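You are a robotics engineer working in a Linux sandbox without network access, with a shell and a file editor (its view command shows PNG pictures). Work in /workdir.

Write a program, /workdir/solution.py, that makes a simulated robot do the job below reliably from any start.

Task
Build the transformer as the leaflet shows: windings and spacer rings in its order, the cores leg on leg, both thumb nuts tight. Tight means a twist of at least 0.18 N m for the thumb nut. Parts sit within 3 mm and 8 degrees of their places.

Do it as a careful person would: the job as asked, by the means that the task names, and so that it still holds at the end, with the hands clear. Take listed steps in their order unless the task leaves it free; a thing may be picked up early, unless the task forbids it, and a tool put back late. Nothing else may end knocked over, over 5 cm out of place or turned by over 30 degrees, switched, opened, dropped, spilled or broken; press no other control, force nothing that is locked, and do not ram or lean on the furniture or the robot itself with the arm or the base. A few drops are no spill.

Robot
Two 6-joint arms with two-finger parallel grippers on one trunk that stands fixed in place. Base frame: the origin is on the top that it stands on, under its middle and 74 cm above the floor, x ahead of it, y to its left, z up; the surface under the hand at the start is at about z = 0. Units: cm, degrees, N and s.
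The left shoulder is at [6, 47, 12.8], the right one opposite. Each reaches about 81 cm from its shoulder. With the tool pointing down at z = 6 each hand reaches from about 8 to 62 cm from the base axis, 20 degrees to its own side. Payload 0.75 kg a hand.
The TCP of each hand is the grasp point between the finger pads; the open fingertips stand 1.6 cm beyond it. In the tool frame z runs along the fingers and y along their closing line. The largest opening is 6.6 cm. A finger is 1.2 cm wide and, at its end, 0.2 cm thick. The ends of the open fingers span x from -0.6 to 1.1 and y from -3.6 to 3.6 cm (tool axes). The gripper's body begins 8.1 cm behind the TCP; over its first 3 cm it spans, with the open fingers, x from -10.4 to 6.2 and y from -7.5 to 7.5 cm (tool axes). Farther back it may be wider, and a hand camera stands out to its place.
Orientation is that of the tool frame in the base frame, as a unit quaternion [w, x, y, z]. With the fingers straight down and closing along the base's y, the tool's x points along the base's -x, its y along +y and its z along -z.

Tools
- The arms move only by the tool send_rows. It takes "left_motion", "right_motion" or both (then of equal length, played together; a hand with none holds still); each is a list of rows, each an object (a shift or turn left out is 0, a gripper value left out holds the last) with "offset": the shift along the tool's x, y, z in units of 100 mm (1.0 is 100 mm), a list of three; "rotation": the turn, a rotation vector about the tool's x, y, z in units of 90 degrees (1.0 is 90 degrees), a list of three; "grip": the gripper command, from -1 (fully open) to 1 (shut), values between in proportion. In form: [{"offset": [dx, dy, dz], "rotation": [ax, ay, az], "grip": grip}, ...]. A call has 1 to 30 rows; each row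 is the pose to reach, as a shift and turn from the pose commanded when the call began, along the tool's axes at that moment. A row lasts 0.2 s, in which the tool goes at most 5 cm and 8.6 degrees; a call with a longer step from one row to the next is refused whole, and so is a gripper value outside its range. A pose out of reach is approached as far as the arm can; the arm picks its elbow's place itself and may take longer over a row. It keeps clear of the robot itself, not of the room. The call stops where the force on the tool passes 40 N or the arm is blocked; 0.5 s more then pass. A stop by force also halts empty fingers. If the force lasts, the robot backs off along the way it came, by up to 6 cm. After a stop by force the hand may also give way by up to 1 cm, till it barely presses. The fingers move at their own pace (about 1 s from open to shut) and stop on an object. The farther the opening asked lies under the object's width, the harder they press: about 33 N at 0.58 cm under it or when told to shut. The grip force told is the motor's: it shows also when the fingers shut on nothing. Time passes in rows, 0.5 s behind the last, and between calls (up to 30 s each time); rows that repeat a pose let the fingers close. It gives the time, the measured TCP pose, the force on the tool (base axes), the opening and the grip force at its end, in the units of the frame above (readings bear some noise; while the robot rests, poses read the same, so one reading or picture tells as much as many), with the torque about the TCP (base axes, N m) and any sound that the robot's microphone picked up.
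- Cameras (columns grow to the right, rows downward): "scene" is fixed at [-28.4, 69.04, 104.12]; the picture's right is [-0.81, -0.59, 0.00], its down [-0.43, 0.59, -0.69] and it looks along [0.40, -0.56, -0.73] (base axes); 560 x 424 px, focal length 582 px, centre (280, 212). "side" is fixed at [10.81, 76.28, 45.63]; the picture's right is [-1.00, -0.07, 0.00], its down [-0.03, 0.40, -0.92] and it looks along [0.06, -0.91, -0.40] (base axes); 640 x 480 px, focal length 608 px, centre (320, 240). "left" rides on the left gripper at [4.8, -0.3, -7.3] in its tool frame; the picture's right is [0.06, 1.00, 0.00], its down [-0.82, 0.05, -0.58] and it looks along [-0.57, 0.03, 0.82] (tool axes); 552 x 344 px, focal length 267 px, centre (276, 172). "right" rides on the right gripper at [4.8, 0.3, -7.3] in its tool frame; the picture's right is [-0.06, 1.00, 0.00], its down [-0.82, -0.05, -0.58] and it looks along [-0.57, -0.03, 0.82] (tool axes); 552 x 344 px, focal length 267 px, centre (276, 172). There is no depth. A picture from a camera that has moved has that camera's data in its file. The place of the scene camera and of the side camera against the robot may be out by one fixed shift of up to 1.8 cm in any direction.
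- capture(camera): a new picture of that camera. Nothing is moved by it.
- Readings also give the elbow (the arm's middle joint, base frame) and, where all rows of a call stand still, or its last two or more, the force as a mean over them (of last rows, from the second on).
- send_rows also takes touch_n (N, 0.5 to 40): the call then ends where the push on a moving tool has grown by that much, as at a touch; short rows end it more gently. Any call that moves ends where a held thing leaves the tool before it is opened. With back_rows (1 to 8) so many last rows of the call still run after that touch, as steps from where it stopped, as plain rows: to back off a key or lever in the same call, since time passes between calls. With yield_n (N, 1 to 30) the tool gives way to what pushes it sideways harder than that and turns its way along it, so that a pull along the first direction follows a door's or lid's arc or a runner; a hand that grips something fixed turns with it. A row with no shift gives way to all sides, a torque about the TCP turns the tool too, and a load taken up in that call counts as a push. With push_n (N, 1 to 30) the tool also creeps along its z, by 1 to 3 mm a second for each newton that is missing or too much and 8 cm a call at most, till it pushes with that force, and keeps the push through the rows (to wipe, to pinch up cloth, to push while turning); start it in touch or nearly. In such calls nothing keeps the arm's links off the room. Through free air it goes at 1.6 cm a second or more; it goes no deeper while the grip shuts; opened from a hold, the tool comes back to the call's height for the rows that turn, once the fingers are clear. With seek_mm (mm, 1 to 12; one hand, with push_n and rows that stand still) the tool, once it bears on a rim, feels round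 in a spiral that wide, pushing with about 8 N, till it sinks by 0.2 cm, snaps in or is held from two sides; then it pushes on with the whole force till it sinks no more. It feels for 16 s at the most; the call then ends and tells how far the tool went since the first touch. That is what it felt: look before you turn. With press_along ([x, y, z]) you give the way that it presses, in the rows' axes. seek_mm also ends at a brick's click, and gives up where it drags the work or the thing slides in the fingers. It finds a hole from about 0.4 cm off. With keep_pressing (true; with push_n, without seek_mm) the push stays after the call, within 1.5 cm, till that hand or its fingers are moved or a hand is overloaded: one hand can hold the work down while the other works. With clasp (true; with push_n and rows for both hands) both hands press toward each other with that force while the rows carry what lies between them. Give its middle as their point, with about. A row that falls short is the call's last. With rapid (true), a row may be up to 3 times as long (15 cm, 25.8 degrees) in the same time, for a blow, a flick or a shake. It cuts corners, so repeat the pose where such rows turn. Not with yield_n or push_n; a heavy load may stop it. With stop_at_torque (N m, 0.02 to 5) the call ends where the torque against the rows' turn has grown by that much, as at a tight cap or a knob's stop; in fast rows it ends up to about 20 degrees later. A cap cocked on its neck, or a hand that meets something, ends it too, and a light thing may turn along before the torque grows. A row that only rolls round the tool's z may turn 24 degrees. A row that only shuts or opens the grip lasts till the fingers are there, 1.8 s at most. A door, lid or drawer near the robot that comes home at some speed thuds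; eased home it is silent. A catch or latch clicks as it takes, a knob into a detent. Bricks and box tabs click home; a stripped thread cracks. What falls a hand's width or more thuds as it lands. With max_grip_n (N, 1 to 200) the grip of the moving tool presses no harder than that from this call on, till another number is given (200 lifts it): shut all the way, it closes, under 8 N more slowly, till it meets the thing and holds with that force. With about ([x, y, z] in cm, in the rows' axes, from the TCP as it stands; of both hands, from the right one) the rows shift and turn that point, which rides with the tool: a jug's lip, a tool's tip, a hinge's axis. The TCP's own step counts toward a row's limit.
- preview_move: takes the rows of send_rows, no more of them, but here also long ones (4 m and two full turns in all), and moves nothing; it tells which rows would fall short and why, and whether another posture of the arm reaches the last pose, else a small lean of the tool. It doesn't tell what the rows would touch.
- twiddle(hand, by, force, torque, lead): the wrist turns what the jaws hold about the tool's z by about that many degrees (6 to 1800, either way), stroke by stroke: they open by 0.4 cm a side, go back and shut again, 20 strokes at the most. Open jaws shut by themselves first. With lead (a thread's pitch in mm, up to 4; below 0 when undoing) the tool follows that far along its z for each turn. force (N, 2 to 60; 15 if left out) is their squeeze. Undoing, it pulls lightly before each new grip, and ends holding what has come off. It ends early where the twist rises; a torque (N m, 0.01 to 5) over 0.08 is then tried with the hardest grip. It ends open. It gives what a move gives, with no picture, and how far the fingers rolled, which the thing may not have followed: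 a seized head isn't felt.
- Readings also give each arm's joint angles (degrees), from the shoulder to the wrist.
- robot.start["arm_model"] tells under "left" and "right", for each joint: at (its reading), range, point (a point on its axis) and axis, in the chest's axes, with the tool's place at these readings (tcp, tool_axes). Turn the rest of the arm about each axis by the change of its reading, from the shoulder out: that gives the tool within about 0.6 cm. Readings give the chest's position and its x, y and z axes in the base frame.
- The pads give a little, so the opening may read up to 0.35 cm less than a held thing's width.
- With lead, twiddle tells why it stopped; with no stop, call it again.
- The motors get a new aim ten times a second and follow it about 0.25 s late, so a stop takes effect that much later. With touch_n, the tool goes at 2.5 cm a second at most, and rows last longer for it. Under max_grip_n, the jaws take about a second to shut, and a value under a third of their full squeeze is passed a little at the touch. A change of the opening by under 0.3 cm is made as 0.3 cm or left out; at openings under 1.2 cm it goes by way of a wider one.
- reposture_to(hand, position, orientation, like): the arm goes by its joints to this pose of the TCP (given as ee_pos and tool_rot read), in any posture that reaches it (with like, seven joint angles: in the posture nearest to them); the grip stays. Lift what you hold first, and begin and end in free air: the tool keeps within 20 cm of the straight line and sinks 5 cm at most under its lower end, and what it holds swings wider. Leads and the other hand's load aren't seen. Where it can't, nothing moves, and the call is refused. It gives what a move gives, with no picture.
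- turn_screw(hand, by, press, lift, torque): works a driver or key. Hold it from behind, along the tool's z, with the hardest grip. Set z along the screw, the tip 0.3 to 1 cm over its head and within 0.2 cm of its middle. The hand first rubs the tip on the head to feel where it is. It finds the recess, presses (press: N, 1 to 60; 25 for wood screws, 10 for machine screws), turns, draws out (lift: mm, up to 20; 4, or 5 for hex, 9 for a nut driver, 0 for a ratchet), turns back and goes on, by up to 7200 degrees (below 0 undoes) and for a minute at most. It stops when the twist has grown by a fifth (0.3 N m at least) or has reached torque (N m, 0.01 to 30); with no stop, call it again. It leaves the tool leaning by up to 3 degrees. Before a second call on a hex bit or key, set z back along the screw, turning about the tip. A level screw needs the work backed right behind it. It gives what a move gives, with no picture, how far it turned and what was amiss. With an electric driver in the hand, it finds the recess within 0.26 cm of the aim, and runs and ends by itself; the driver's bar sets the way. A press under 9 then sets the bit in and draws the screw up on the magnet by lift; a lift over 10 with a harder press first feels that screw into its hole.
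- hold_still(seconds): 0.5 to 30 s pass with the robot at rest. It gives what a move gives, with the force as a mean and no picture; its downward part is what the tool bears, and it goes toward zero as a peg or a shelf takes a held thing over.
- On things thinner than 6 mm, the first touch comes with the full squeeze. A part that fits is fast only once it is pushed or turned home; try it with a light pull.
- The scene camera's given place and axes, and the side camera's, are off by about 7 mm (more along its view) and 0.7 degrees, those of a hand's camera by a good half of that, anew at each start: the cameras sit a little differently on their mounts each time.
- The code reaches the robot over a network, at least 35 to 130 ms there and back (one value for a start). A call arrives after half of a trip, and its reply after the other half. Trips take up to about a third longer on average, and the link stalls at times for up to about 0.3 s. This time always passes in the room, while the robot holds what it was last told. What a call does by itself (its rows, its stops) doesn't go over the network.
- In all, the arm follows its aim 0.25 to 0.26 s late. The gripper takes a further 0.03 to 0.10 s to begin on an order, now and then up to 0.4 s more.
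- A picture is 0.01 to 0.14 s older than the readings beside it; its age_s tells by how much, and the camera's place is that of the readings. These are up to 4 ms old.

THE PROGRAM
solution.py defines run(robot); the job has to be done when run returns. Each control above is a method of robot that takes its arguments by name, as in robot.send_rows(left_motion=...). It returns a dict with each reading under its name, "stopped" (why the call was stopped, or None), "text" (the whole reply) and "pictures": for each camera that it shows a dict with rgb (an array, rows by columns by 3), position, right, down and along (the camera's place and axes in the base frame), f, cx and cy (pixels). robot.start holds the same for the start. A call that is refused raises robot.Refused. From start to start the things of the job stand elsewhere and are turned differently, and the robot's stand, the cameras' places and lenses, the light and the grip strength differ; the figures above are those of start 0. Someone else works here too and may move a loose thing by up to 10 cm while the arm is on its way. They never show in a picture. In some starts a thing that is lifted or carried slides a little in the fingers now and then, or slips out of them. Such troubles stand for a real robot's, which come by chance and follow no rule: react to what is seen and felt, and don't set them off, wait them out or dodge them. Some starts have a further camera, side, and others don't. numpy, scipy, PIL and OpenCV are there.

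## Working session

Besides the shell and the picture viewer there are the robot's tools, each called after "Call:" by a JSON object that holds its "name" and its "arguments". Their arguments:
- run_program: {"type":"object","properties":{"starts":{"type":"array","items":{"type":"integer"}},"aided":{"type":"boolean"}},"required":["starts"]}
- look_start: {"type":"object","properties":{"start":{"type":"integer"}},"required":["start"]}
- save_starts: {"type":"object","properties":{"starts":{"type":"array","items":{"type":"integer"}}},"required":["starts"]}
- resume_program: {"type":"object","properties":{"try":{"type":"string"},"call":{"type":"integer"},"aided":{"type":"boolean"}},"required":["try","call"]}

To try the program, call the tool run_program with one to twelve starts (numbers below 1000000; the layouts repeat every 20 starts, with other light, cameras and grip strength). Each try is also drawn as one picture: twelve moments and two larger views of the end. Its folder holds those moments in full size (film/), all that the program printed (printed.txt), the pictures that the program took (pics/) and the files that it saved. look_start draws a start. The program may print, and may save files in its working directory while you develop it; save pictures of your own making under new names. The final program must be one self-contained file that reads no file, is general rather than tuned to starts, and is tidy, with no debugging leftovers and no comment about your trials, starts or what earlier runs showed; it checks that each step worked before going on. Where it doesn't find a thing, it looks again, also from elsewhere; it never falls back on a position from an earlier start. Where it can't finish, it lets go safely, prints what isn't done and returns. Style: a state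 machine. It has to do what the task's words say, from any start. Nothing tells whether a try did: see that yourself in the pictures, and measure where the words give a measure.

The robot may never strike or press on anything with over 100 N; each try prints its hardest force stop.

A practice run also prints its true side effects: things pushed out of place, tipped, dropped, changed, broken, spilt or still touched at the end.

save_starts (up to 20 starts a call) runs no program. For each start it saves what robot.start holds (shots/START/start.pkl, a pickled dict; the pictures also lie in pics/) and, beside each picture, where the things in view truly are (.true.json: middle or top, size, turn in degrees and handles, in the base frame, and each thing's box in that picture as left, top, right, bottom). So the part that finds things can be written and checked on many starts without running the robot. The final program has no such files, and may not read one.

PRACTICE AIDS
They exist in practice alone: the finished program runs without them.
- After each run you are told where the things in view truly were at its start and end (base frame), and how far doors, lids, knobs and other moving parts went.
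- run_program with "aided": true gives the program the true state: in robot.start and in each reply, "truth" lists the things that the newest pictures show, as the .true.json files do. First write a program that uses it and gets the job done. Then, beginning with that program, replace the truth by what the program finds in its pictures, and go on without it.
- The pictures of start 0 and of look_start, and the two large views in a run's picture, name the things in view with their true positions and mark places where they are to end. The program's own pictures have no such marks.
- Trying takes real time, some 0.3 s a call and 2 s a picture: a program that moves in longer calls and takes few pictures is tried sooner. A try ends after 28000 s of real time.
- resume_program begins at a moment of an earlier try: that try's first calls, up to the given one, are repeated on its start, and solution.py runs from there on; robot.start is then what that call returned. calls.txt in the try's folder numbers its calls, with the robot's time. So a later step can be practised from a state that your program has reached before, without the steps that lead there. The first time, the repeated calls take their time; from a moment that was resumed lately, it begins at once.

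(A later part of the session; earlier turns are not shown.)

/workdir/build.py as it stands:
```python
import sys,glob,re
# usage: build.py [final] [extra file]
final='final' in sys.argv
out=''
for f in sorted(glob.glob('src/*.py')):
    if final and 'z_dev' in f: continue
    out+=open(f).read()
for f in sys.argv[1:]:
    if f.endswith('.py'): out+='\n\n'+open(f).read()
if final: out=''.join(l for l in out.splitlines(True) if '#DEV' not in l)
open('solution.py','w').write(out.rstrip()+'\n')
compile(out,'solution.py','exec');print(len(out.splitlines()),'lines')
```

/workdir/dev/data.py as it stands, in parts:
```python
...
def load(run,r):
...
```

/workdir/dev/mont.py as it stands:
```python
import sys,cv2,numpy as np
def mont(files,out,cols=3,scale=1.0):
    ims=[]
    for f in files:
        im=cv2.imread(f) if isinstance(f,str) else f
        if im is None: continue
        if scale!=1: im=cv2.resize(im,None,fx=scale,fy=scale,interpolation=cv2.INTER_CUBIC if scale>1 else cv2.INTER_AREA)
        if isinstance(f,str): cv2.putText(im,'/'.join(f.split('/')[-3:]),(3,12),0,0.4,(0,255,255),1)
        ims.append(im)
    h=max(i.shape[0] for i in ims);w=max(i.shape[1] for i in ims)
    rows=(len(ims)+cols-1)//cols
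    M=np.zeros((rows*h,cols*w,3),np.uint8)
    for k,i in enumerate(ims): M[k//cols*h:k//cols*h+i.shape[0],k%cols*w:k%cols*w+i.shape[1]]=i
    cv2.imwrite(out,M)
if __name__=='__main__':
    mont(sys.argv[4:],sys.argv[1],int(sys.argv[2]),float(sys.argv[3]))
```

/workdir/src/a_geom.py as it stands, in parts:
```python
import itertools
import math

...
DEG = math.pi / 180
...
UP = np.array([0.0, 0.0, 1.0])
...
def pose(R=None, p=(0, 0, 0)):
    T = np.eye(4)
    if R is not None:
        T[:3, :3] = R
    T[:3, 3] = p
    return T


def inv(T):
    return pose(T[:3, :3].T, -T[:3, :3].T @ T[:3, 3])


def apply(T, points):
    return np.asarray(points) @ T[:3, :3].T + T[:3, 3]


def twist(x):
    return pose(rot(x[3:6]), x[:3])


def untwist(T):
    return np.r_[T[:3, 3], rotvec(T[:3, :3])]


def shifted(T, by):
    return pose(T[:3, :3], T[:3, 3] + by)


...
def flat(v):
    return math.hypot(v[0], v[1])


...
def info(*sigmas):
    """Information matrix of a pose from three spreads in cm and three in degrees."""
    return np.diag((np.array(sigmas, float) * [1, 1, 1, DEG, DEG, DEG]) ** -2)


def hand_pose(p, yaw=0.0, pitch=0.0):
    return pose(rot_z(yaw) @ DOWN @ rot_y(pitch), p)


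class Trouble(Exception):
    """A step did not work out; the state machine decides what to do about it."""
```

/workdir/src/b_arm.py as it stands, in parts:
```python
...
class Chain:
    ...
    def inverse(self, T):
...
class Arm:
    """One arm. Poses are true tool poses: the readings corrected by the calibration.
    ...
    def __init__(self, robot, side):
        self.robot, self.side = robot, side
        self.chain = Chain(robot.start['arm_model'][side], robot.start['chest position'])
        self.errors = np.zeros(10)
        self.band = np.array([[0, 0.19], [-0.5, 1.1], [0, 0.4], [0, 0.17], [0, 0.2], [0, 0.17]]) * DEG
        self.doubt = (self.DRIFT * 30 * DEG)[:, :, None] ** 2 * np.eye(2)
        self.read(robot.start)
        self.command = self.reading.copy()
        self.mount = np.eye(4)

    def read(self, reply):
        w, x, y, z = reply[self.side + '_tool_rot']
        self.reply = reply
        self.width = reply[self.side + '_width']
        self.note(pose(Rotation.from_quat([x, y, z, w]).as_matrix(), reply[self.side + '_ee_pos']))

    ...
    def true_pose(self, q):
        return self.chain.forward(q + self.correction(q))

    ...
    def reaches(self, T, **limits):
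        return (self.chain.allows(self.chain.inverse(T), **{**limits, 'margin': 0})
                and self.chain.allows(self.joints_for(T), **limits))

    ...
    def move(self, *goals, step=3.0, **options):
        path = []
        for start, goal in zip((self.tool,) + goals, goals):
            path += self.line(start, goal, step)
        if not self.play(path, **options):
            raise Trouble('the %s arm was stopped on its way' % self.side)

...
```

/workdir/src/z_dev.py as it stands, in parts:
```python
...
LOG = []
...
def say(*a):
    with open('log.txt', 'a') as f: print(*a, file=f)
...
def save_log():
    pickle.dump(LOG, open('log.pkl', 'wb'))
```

View /workdir/dev/a.png

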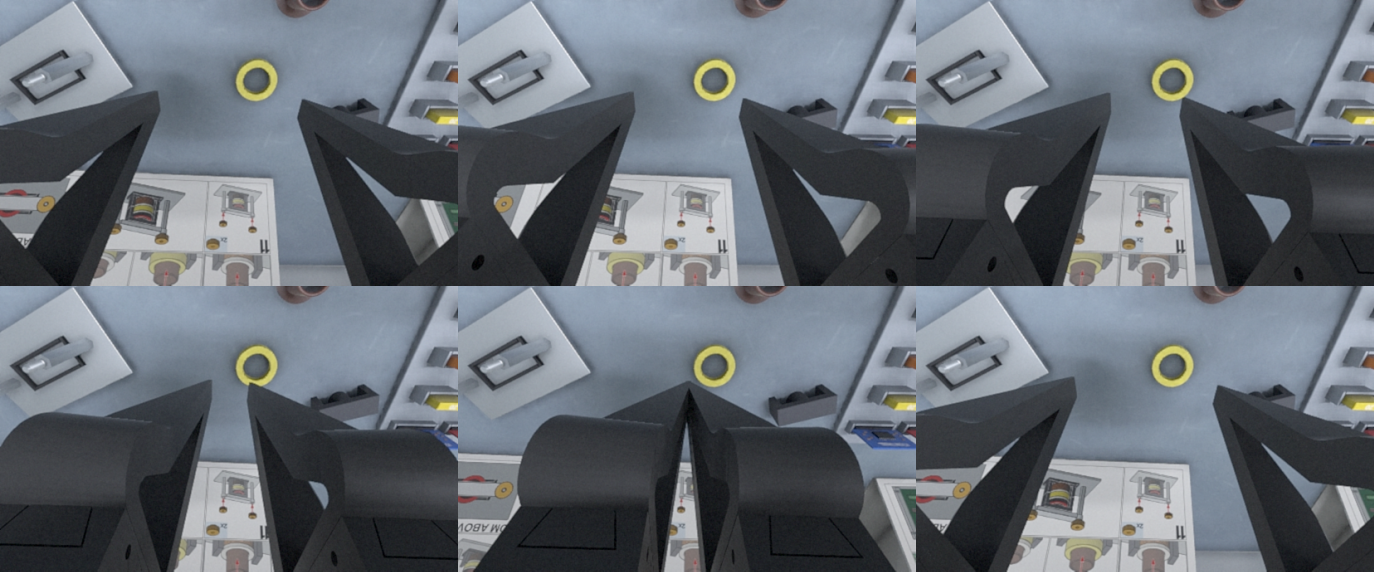

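```bash
cd /workdir; cat > src/c_shapes.py <<'E'


# ---------------------------------------------------------------- shapes of the things (cm)

class Shape:
    """A body of prisms and tubes, with sample points on its edges. Its origin is at its foot."""

    def __init__(self, name, height, radius, colour=None, is_round=False, step=0.22):
        self.name, self.height, self.radius = name, height, radius
        self.colour, self.is_round, self.step = colour, is_round, step
        self.prisms, self.tubes = [], []
        self.points, self.tangents = np.zeros((0, 3)), np.zeros((0, 3))

    def add_edge(self, points, tangents):
        self.points = np.vstack([self.points, points])
        self.tangents = np.vstack([self.tangents, tangents])

    def line(self, a, b):
        a, b = np.array(a, float), np.array(b, float)
        length = np.linalg.norm(b - a)
        n = max(2, round(length / self.step))
        self.add_edge(a + np.outer((np.arange(n) + 0.5) / n, b - a), np.tile((b - a) / length, (n, 1)))

    def outline(self, corners):
        for k, corner in enumerate(corners):
            self.line(corners[k - 1], corner)

    def cage(self, first, second):
        self.outline(first)
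        self.outline(second)
        for a, b in zip(first, second):
            self.line(a, b)

    def prism(self, corners, z0, z1, material=1, edges=True):
        corners = np.array(corners, float)
        sides = np.roll(corners, -1, 0) - corners
        normals = np.c_[sides[:, 1], -sides[:, 0]] / np.linalg.norm(sides, axis=1)[:, None]
        walls = np.c_[normals, np.zeros(len(normals)), (normals * corners).sum(1)]
        self.prisms.append((np.r_[walls, [[0, 0, 1, z1], [0, 0, -1, -z0]]], material))
        if edges:
            self.cage([(*c, z0) for c in corners], [(*c, z1) for c in corners])

    def box(self, xs, ys, zs, material=1, edges=False):
        (x0, x1), (y0, y1) = sorted(xs), sorted(ys)
        self.prism([(x0, y0), (x1, y0), (x1, y1), (x0, y1)], *sorted(zs), material, edges)

    def tube(self, x, inner, outer, z0, z1, material=1, rims=(0, 1)):
        self.tubes.append((x, inner, outer, z0, z1, material))
        for z, r in itertools.product([(z0, z1)[k] for k in rims], (inner, outer)):
            if r:
                a = np.linspace(0, 2 * math.pi, max(16, round(2 * math.pi * r / self.step)), endpoint=False)
                self.add_edge(np.c_[x + r * np.cos(a), r * np.sin(a), np.full(len(a), z)],
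                              np.c_[-np.sin(a), np.cos(a), 0 * a])

    def edges(self, eye):
        """Edge points and their tangents, with the flanks of the tubes as seen from eye."""
        points, tangents = [self.points], [self.tangents]
        for x, _, r, z0, z1, _ in self.tubes:
            n, to_eye = max(1, round((z1 - z0) / self.step)), eye[:2] - (x, 0)
            for side in (-1, 1):
                a = math.atan2(to_eye[1], to_eye[0]) + side * math.acos(min(1.0, r / (flat(to_eye) + 1e-9)))
                heights = z0 + (np.arange(n) + 0.5) / n * (z1 - z0)
                points.append(np.c_[np.full(n, x + r * math.cos(a)), np.full(n, r * math.sin(a)), heights])
                tangents.append(np.tile(UP, (n, 1)))
        return np.vstack(points), np.vstack(tangents)

    def cast(self, T, rays):
        """Depth and material that camera rays meet, the shape standing at T in the camera's frame."""
        eye, rays = inv(T)[:3, 3], rays @ T[:3, :3]
        depth, met = np.full(len(rays), np.inf), np.zeros(len(rays), int)

        def note(enter, leave, material):
            nearer = (enter < leave) & (enter < depth)
            depth[nearer], met[nearer] = enter[nearer], material

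        with np.errstate(divide='ignore', invalid='ignore'):
            for planes, material in self.prisms:
                slope = planes[:, :3] @ rays.T + 1e-12
                t = (planes[:, 3] - planes[:, :3] @ eye)[:, None] / slope
                note(np.where(slope < 0, t, 0).max(0), np.where(slope > 0, t, np.inf).min(0), material)
            for x, inner, outer, z0, z1, material in self.tubes:
                origin, level = eye[:2] - (x, 0), rays[:, 0] ** 2 + rays[:, 1] ** 2 + 1e-12
                middle = -(rays[:, :2] @ origin) / level
                square = middle ** 2 - origin @ origin / level
                ends = (np.array([[z0], [z1]]) - eye[2]) / rays[:, 2]
                half, bore = np.sqrt(square + outer ** 2 / level), np.sqrt(square + inner ** 2 / level)
                enter = np.maximum(np.maximum(ends.min(0), middle - half), 0)
                enter = np.where(np.abs(enter - middle) < bore, middle + bore, enter)
                note(enter, np.minimum(ends.max(0), middle + half), material)
        return depth, met


PLATE_TOP, POCKET_TOP, STUD_X, PILLAR_TOP, STUD_TOP, REST_TOP = 0.8, 1.3, 5.0, 7.08, 8.78, 1.4
YOKE, FLANGE = 0.8, 0.17


def rectangle(x, y, z):
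    return [(-x, -y, z), (x, -y, z), (x, y, z), (-x, y, z)]


def base_shape():
    shape = Shape('base', STUD_TOP, 8.3, step=0.3)
    shape.box((-7.17, 7.17), (-4.165, 4.165), (PLATE_TOP - 0.01, PLATE_TOP))
    shape.outline(rectangle(7.17, 4.165, PLATE_TOP))
    for x, y in ((3.075, 1.18), (3.425, 1.52)):
        shape.cage(rectangle(x, y, PLATE_TOP), rectangle(x, y, POCKET_TOP))
    for s in (-1, 1):
        shape.box((s * 3.075, s * 3.425), (-1.52, 1.52), (PLATE_TOP, POCKET_TOP), 2)
        shape.box((-3.425, 3.425), (s * 1.18, s * 1.52), (PLATE_TOP, POCKET_TOP), 2)
        hexagon = [(s * STUD_X + 0.577 * math.cos(k * 60 * DEG), 0.577 * math.sin(k * 60 * DEG)) for k in range(6)]
        shape.prism(hexagon, PLATE_TOP, PILLAR_TOP, 3)
        shape.tube(s * STUD_X, 0, 0.29, PILLAR_TOP, STUD_TOP - 0.1, 3, ())
        shape.tube(s * STUD_X, 0, 0.2, STUD_TOP - 0.1, STUD_TOP, 3, (1,))
    return shape


def core_shape(name, legs_up):
    shape = Shape(name, 3.08, 3.2, 'dark')
    foot, yoke, leg, top = [z if legs_up else 3.08 - z for z in (0, YOKE, 2.96, 3.08)]
    shape.box((-3, 3), (-1.097, 1.097), (foot, yoke))
    for s in (-1, 1):
        shape.box((s * 2.275, s * 3), (-1.097, 1.097), (yoke, top))
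    shape.tube(0, 0, 1.078, *sorted((yoke, leg)))
    side = [(-3, foot), (3, foot), (3, top), (2.275, top), (2.275, yoke), (-2.275, yoke), (-2.275, top), (-3, top)]
    shape.cage([(x, -1.097, z) for x, z in side], [(x, 1.097, z) for x, z in side])
    return shape


def former_shape():
    shape = Shape('coil former', 4.4, 2.1, 'brown', True)
    shape.tube(0, 1.125, 1.36, FLANGE, 4.4)
    shape.tube(0, 1.125, 2.1, 0, FLANGE)
    return shape


def ring_shape(name, colour, height, inner=1.41, outer=2.1):
    shape = Shape(name, height, outer, colour, True)
    shape.tube(0, inner, outer, 0.02, height - min(0.08, 0.1 * height))
    return shape


def bar_shape():
    shape = Shape('clamp bar', 0.9, 5.8, 'bright')
    shape.box((-4.27, 4.27), (-0.98, 0.98), (0, 0.9), edges=True)
    for s in (-1, 1):
        shape.tube(s * STUD_X, 0.4, 0.76, 0, 0.9)
    return shape


BASE, FORMER, BAR = base_shape(), former_shape(), bar_shape()
LOWER_CORE, UPPER_CORE = core_shape('lower core', True), core_shape('upper core', False)
COPPER = ring_shape('copper winding', 'copper', 1.4)
TAPED = ring_shape('taped winding', 'yellow', 1.1)
RED = ring_shape('red winding', 'red', 0.8)
SPACER = ring_shape('spacer ring', 'bright', 0.4)
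NUT = ring_shape('thumb nut', 'brass', 1.3, 0.33, 1.25)
E
cat > src/d_eye.py <<'E'


# ---------------------------------------------------------------- seeing with a hand camera

TIP_X, TIP_Z = 0.35, 1.65
FINGER = np.array([[1.576, 1.781, -2.0], [0.847, 0.183, TIP_Z], [0.847, -0.015, TIP_Z],
                   [-0.134, -0.015, TIP_Z], [-1.459, 0.356, -2.0]])
Edges = collections.namedtuple('Edges', 'points pixels normals weights')
Fit = collections.namedtuple('Fit', 'pose information support amount')


def camera_pose(picture):
    u, _, vt = np.linalg.svd(np.c_[picture['right'], picture['down'], picture['along']])
    return pose(u @ vt, picture['position'])


def finger_outline(side, width):
    return (FINGER + [0, width / 2, 0]) * [1, side, 1]


class View:
    """A picture from a hand camera, with the state of its arm."""

    def __init__(self, picture, arm):
        self.arm, self.q, self.width = arm, arm.q, arm.width
        self.rgb, self.f = picture['rgb'], picture['f']
        self.centre = np.array([picture['cx'], picture['cy']]) - 0.5
        self.image = cv2.GaussianBlur(self.rgb.astype(np.float32), (0, 0), 0.6)
        self.hidden = np.zeros(self.rgb.shape[:2], np.uint8)

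    @property
    def camera(self):
        return self.arm.true_pose(self.q) @ self.arm.mount

    def hide_fingers(self):
        drop = 60 if self.width > 6.2 else 30
        for side in (-1, 1):
            outer, *tip, inner = self.project(apply(inv(self.arm.mount), finger_outline(side, self.width)))
            outer = tip[0] + (outer - tip[0]) * drop / (outer[1] - tip[0][1])
            inner = tip[2] + (inner - tip[2]) * 300 / (inner[1] - tip[2][1])
            corners = [outer, *tip, inner, inner + (side * 900, 0), outer + (side * 900, 0)]
            cv2.fillPoly(self.hidden, [np.rint(corners).astype(np.int32)], 1)
        self.hidden = cv2.dilate(self.hidden, np.ones((3, 3), np.uint8))
        return self

    def project(self, points):
        return points[..., :2] / np.maximum(points[..., 2:], 0.1) * self.f + self.centre

    def rays(self, pixels):
        return np.c_[(pixels - self.centre) / self.f, np.ones(len(pixels))]

    def on_level(self, pixels, z):
        camera = self.camera
        rays = self.rays(np.atleast_2d(pixels)) @ camera[:3, :3].T
        return camera[:3, 3] + rays * ((z - camera[2, 3]) / np.minimum(rays[:, 2:], -0.05))

    def shows(self, pixels):
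        rows, columns = self.hidden.shape
        u, v = np.rint(pixels[..., 0]).astype(int), np.rint(pixels[..., 1]).astype(int)
        inside = (u >= 1) & (u < columns - 1) & (v >= 1) & (v < rows - 1)
        return inside & (self.hidden[v * inside, u * inside] == 0)

    def normals(self, T, points, tangents):
        """Pixels of edge points, the edges' normals there and their foreshortening."""
        seen = apply(T, points)
        pixels = self.project(seen)
        along = self.project(seen + 0.01 * tangents @ T[:3, :3].T) - pixels
        length = np.linalg.norm(along, axis=1) + 1e-9
        return pixels, np.c_[along[:, 1], -along[:, 0]] / length[:, None], length * seen[:, 2] / self.f * 100

    def edges(self, shape, T, others=(), gap=2.5):
        """The edge points of a shape at T (camera frame) that nothing hides, and how much each counts."""
        points, tangents = shape.edges(inv(T)[:3, 3])
        pixels, normals, length = self.normals(T, points, tangents)
        depth = apply(T, points)[:, 2]
        keep = (depth > 1) & (length > 0.25) & self.shows(pixels + gap * normals) & self.shows(pixels - gap * normals)
        points, pixels, normals, length, depth = [a[keep] for a in (points, pixels, normals, length, depth)]
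        across = np.array([-gap, -0.15, 0, 0.15, gap])
        rays = self.rays((pixels + across[:, None, None] * normals).reshape(-1, 2))
        reach, met = [a.reshape(5, -1) for a in shape.cast(T, rays)]
        keep = (reach[2] > depth - 0.03) & (met[0] == met[1]) & (met[3] == met[4]) & (met[1] + met[3] > 0)
        for other, at in others:
            keep &= (other.cast(at, rays)[0].reshape(5, -1)[::2] > depth - 0.25).all(0)
        outline = (met[1] != met[3])[keep]
        points, pixels, normals, length, depth = [a[keep] for a in (points, pixels, normals, length, depth)]
        between = pixels[None] - pixels[:, None]
        along = np.abs(between[..., 0] * normals[:, None, 1] - between[..., 1] * normals[:, None, 0])
        beside = np.abs((between * normals[:, None]).sum(2))
        crowded = ((along < 0.6 * shape.step * self.f / depth) & (beside > 0.7) & (beside < 3)
                   & (np.abs(normals @ normals.T) > 0.8)).any(1)
        weights = np.where(outline, np.where(crowded, 0.7, 1.0), np.where(crowded, 0.05, 0.4)) * length
        return Edges(points, pixels, normals, weights)

    def steps(self, pixels, normals, reach):
        """Where the colour steps along each normal, and how strongly."""
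        s = np.arange(-reach - 1, reach + 1.01, 0.5)
        aside = np.array([-1.2, 0, 1.2])[None, :, None, None] * np.c_[-normals[:, 1], normals[:, 0]][:, None, None]
        grid = pixels[:, None, None] + s[None, None, :, None] * normals[:, None, None] + aside
        profile = sample(self.image, grid.reshape(-1, len(s), 2)).reshape(len(pixels), 3, len(s), 3).mean(1)
        slope = np.linalg.norm(profile[:, 2:] - profile[:, :-2], axis=2)
        a, b, c = slope[:, :-2], slope[:, 1:-1], slope[:, 2:]
        peak = (b >= a) & (b > c)
        place = s[2:-2] + np.where(peak, 0.25 * (a - c) / np.minimum(a - 2 * b + c, -1e-6), 0)
        return place, np.where(peak, b / np.sqrt(profile[:, 2:-2].mean(2) + 20), 0)

    def pull(self, T, start, spread, edges, reach):
        """Moves T so that the edge points lie on colour steps, held back towards start by spread."""
        points, pixels, normals, weights = edges
        place, strength = self.steps(pixels, normals, reach)
        merit = strength ** 2 / (strength ** 2 + 0.25) * (strength > 0.2)
        merit *= np.sqrt(strength / (strength.max(1, keepdims=True) + 1e-9))
        each = np.arange(len(points))
        for softness in reach * np.array([0.6, 0.4, 0.3, 0.25]):
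            seen = apply(T, points)
            gaps = place - ((self.project(seen) - pixels) * normals).sum(1)[:, None]
            scores = merit / (1 + (gaps / softness) ** 2) ** 2
            best = scores.argmax(1)
            gap, weight = gaps[each, best], 4 * scores[each, best] * weights
            slope = np.c_[normals, -(normals * seen[:, :2]).sum(1) / seen[:, 2]] * (self.f / seen[:, 2:]) @ T[:3, :3]
            J = np.c_[slope, np.cross(points, slope)]
            information = J.T @ (J * weight[:, None])
            T = T @ twist(np.linalg.solve(information + spread, J.T @ (weight * gap) + spread @ untwist(inv(T) @ start)))
        found = (np.abs(gap) < 1) & (weight > 0)
        return Fit(T, information, weights[found].sum() / weights.sum(), weights.sum())

    def fit(self, shape, T, spread, others=(), reaches=(6, 3.5, 2.5, 2)):
        """Fits a shape's edges to the picture, beginning at T (camera frame)."""
        fit = Fit(T, np.zeros((6, 6)), 0.0, 0.0)
        for reach in reaches:
            edges = self.edges(shape, fit.pose, others)
            if len(edges.points) < 8:
                return fit._replace(support=0.0, amount=0.0)
            fit = self.pull(fit.pose, T, spread, edges, reach)
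        return fit

    @functools.cached_property
    def grain(self):
        """Direction of the colour steps at each pixel, as a doubled angle."""
        image = cv2.GaussianBlur(self.image, (0, 0), 1.1)
        dx, dy = cv2.Sobel(image, cv2.CV_32F, 1, 0) / 8, cv2.Sobel(image, cv2.CV_32F, 0, 1) / 8
        xx, xy, yy = (dx * dx).sum(2), (dx * dy).sum(2), (dy * dy).sum(2)
        return np.dstack([xx - yy, 2 * xy]) * ((1 - self.hidden) / (xx + yy + 0.3 * (image.mean(2) + 20)))[..., None]

    def slide(self, shape, T, reach, others=()):
        """Slides a shape across the picture to where its edges match best."""
        edges = self.edges(shape, T, others)
        if len(edges.points) < 10:
            return T
        field, size = np.pad(self.grain, ((reach, reach), (reach, reach), (0, 0))), 2 * reach + 1
        score = np.zeros((size, size))
        for (u, v), (a, b), weight in zip(np.rint(edges.pixels).astype(int), edges.normals, edges.weights):
            score += field[v:v + size, u:u + size] @ (weight * np.array([a * a - b * b, 2 * a * b], np.float32))
        v, u = np.unravel_index(score.argmax(), score.shape)
        return shifted(T, np.array([u - reach, v - reach, 0]) * apply(T, edges.points)[:, 2].mean() / self.f)


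def sample(image, pixels):
    return cv2.remap(image, pixels.astype(np.float32), None, cv2.INTER_LINEAR, borderMode=cv2.BORDER_REPLICATE)


def find_mount(views):
    """Finds where the camera really sits on the hand, from the outline of the open fingers."""
    view = copy.copy(views[0])
    view.image = np.median([v.image for v in views], axis=0)
    points, tangents = [], []
    for side in (-1, 1):
        corners = finger_outline(side, view.width)
        for a, b, shares in ((0, 1, np.linspace(0, 0.94, 20)), (2, 3, np.linspace(0.2, 0.8, 8)),
                             (3, 4, np.linspace(0.06, 1, 20))):
            points.append(corners[a] + np.outer(shares, corners[b] - corners[a]))
            tangents.append(np.tile((corners[a] - corners[b]) * side, (len(shares), 1)))
    points, tangents, T = np.vstack(points), np.vstack(tangents), inv(view.arm.mount)
    normals = view.normals(T, points, tangents)[1]
    shifts = np.array(list(itertools.product(*[np.arange(-r, r + 0.01, 0.1) for r in (1, 1, 2)])))
    pixels = view.project(apply(T, points)[None] + shifts[:, None])
    light = np.log(cv2.GaussianBlur(view.image.mean(2), (0, 0), 1.5) + 10)
    contrast = np.clip(sample(light, pixels + 2.5 * normals) - sample(light, pixels - 2.5 * normals), -0.6, 0.6)
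    fit = start = Fit(shifted(T, shifts[contrast.mean(1).argmax()]), None, 0, 0)
    for reach in (5, 3, 2, 2):
        pixels, normals, _ = view.normals(fit.pose, points, tangents)
        edges = Edges(points, pixels, normals, view.shows(pixels + (0, 4)) * 1.0)
        fit = view.pull(fit.pose, start.pose, info(0.3, 0.3, 0.3, 0.25, 0.25, 0.25), edges, reach)
    if fit.support < 0.7:
        raise Trouble('the %s camera does not see its own fingers' % view.arm.side)
    return inv(fit.pose)
E
python - <<'E'
s=open('src/a_geom.py').read()
s=s.replace("import itertools\n","import collections\nimport copy\nimport functools\nimport itertools\n")
open('src/a_geom.py','w').write(s)
E
python - <<'E'
import pickle,numpy as np
exec(open('/workdir/src/a_geom.py').read());exec(open('/workdir/src/b_arm.py').read());exec(open('/workdir/src/c_shapes.py').read());exec(open('/workdir/src/d_eye.py').read())
np.set_printoptions(precision=3,suppress=True,linewidth=200)
FX,MX,M=pickle.load(open('/workdir/dev/fing.pkl','rb'))
for s in (0,1,3,4,5,6):
  S=pickle.load(open(f'/workdir/shots/{s}/start.pkl','rb'))
  class Rb: start=S
  for side in('left','right'):
    A=Arm(Rb,side);A.mount=inv(A.reading)@camera_pose(S['pictures'][side])
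    m=find_mount([View(S['pictures'][side],A)])
    print(untwist(inv(M[side])@A.mount)*[1,1,1,57,57,57],untwist(inv(M[side]@twist(MX[(s,side)]))@m)*[1,1,1,57,57,57])
E
```

```text
[-0.022 -0.002  0.004 -0.078 -0.045  0.071] [ 0.003 -0.003  0.001 -0.015 -0.016 -0.002]
[-0.004  0.007 -0.03  -0.136 -0.     0.011] [-0.019 -0.004  0.004 -0.022  0.104  0.006]
[-0.005  0.023  0.005  0.078 -0.007 -0.045] [ 0.009  0.002  0.003  0.018 -0.052 -0.005]
[ 0.007  0.029 -0.005  0.015 -0.096 -0.104] [ 0.006  0.002  0.001  0.02  -0.034 -0.003]
[-0.012 -0.01  -0.019 -0.084  0.072  0.048] [-0.002 -0.004  0.001 -0.022  0.012  0.   ]
[ 0.018  0.019  0.024  0.019 -0.081 -0.065] [ 0.001  0.002  0.002  0.016 -0.007 -0.005]
[-0.006  0.003 -0.019  0.008 -0.049  0.074] [ 0.008 -0.003  0.001 -0.015 -0.046 -0.   ]
[ 0.018  0.012  0.017 -0.04  -0.117 -0.041] [ 0.013  0.004  0.004  0.037 -0.072 -0.005]
[-0.01   0.001 -0.006 -0.01  -0.042  0.02 ] [ 0.023  0.001  0.005  0.02  -0.134 -0.004]
[ 0.011  0.026 -0.02  -0.12   0.027 -0.038] [-0.009 -0.001  0.001 -0.004  0.046  0.004]
[-0.011  0.007 -0.     0.118  0.063  0.01 ] [-0.002  0.     0.003  0.011  0.012 -0.002]
[ 0.016  0.02   0.015  0.002  0.021 -0.014] [-0.019  0.002  0.004  0.024  0.104  0.006]
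```

```bash
cd /workdir; cat > /tmp/r1.py <<'E'
def aimed(camera, forward, yaw=0.0):
    T = hand_pose((0,0,0), yaw, 13*DEG - forward)
    return shifted(T, camera - T[:3,:3] @ [4.8,0,-7.3])
def run(robot):
    L=Arm(robot,'left');R=Arm(robot,'right')
    LOG.append(robot.start)
    for A in (L,R): A.move(hand_pose([34,40*A.chain.sign,26]))
    for A,y in ((L,22),(R,-28)):
        for x,t in ((30,53),(28,43),(25,33),(22,23),(20,13),(19,3)):
            G=aimed(np.array([x,y,36.]),math.atan2(t-x,36))
            say(A.side,G[:3,3],A.reaches(G),A.chain.inverse(G)/DEG)
            A.move(G,step=4)
            LOG.append(dict(side=A.side,reply=A.reply,p=robot.capture(camera=A.side)['pictures'][A.side]))
        A.move(hand_pose([34,40*A.chain.sign,26]))
    save_log()
E
python build.py /tmp/r1.py
```

```text
692 lines
```

Call:
{"name": "run_program", "arguments": {"starts": [4,11]}}

```text
start 4: the program ran to its end; ended at 25 s after 28 calls; force stops 0; side effects: none; picture: runs/015_start4/film.png
truly, at the start (base frame, cm): 
truly, at the end (base frame, cm):

start 11: the program ran to its end; ended at 25 s after 28 calls; force stops 0; side effects: none; picture: runs/015_start11/film.png
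truly, at the start (base frame, cm): 
truly, at the end (base frame, cm):
```

```bash
cd /workdir; d=$(ls -d runs/*start4|tail -1); cat $d/log.txt; python - <<E
import pickle,sys
sys.path.insert(0,'dev')
from mont import mont
L=pickle.load(open('$d/log.pkl','rb'))[1:]
mont([e['p']['rgb'][:,:,::-1].copy() for e in L],'dev/a.png',3,.83)
E
```

```text
left [36.97 22.   30.73] True [ 45.84  -0.68  77.8  -13.91  89.    44.39]
left [33.95 22.   29.6 ] True [45.45 -0.32 77.86 -6.87 95.64 44.36]
left [29.74 22.   28.66] True [ 46.28  -1.57  80.63   0.35 101.26  46.35]
left [25.26 22.   27.89] True [ 47.12  -2.88  84.4    8.68 106.11  48.98]
left [21.42 22.   27.38] True [ 46.72  -2.86  87.94  18.48 110.86  50.92]
left [18.45 22.   27.28] True [ 45.63  -1.86  91.35  28.39 115.32  52.25]
right [ 36.97 -28.    30.73] True [ 38.05  -8.46  86.53 -11.94  86.38  37.17]
right [ 33.95 -28.    29.6 ] True [37.67 -8.05 86.58 -5.87 93.81 36.88]
right [ 29.74 -28.    28.66] True [ 38.48  -9.35  89.23   0.3  100.49  38.53]
right [ 25.26 -28.    27.89] True [ 39.3  -10.71  92.86   7.51 106.59  40.9 ]
right [ 21.42 -28.    27.38] True [ 38.9  -10.59  96.3   16.06 112.59  42.71]
right [ 18.45 -28.    27.28] False [ 37.84  -9.41  99.64  24.73 118.13  44.08]
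```

View /workdir/dev/a.png

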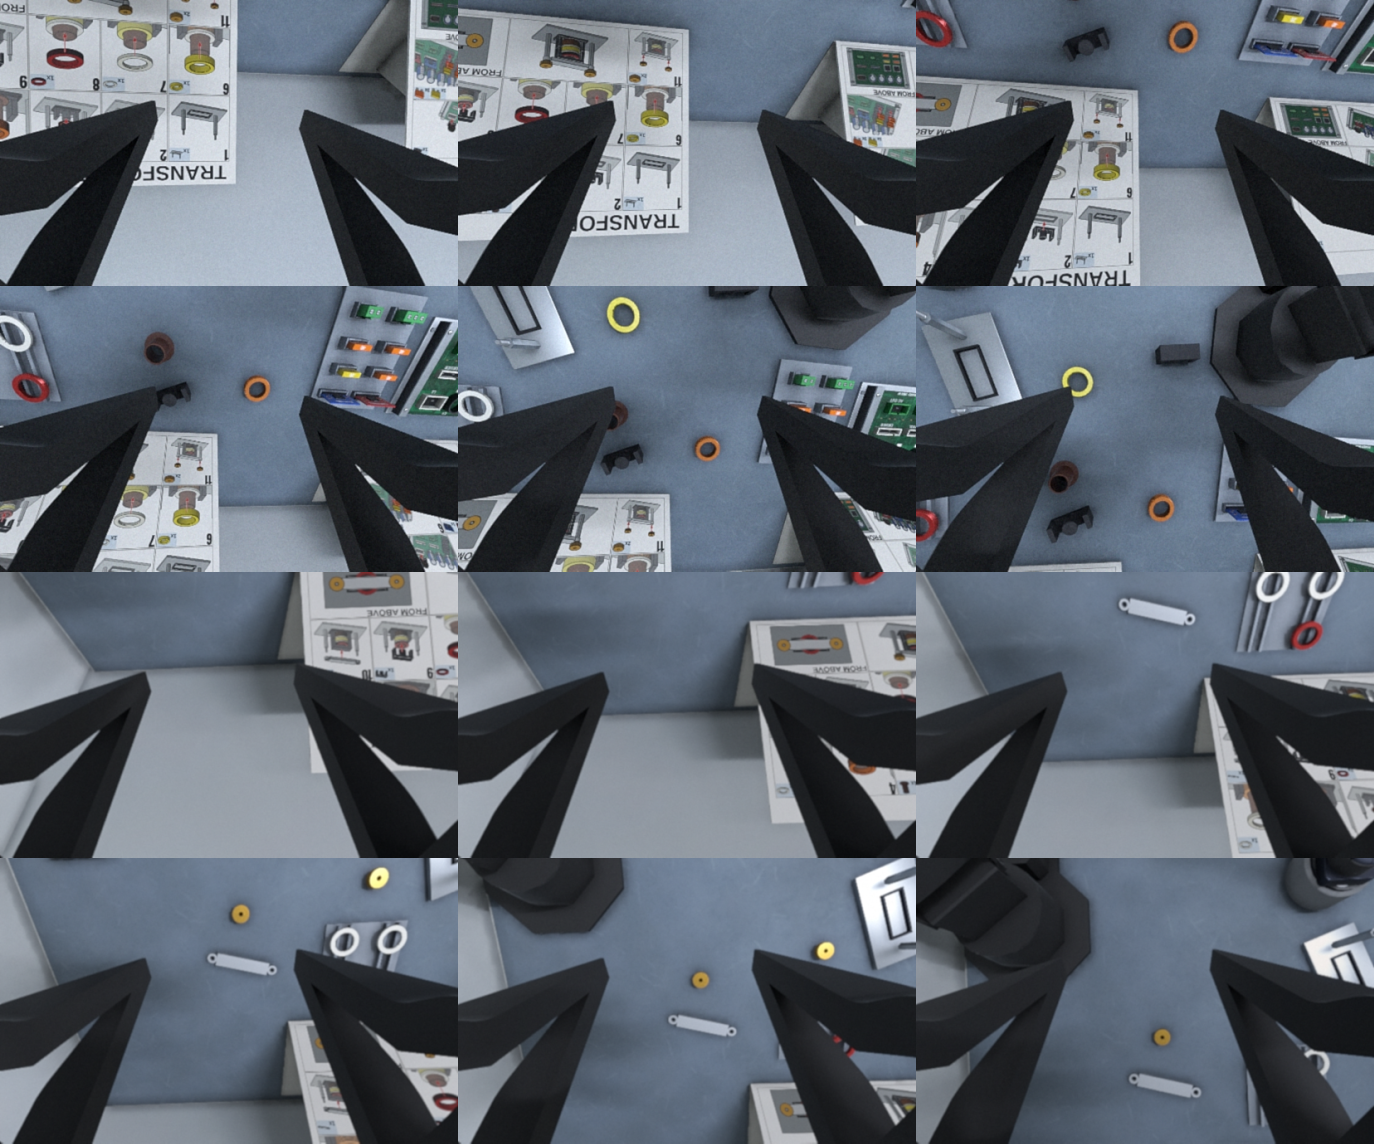

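```bash
cd /workdir; python - <<'E'
s=open('/tmp/r1.py').read()
s=s.replace("((L,22),(R,-28))","((L,15),(R,-24))").replace("((30,53),(28,43),(25,33),(22,23),(20,13),(19,3))","((30,52),(28,44),(26,36),(24,28),(22,20),(21,12),(20,4))")
open('/tmp/r1.py','w').write(s)
E
python build.py /tmp/r1.py
```

```text
692 lines
```

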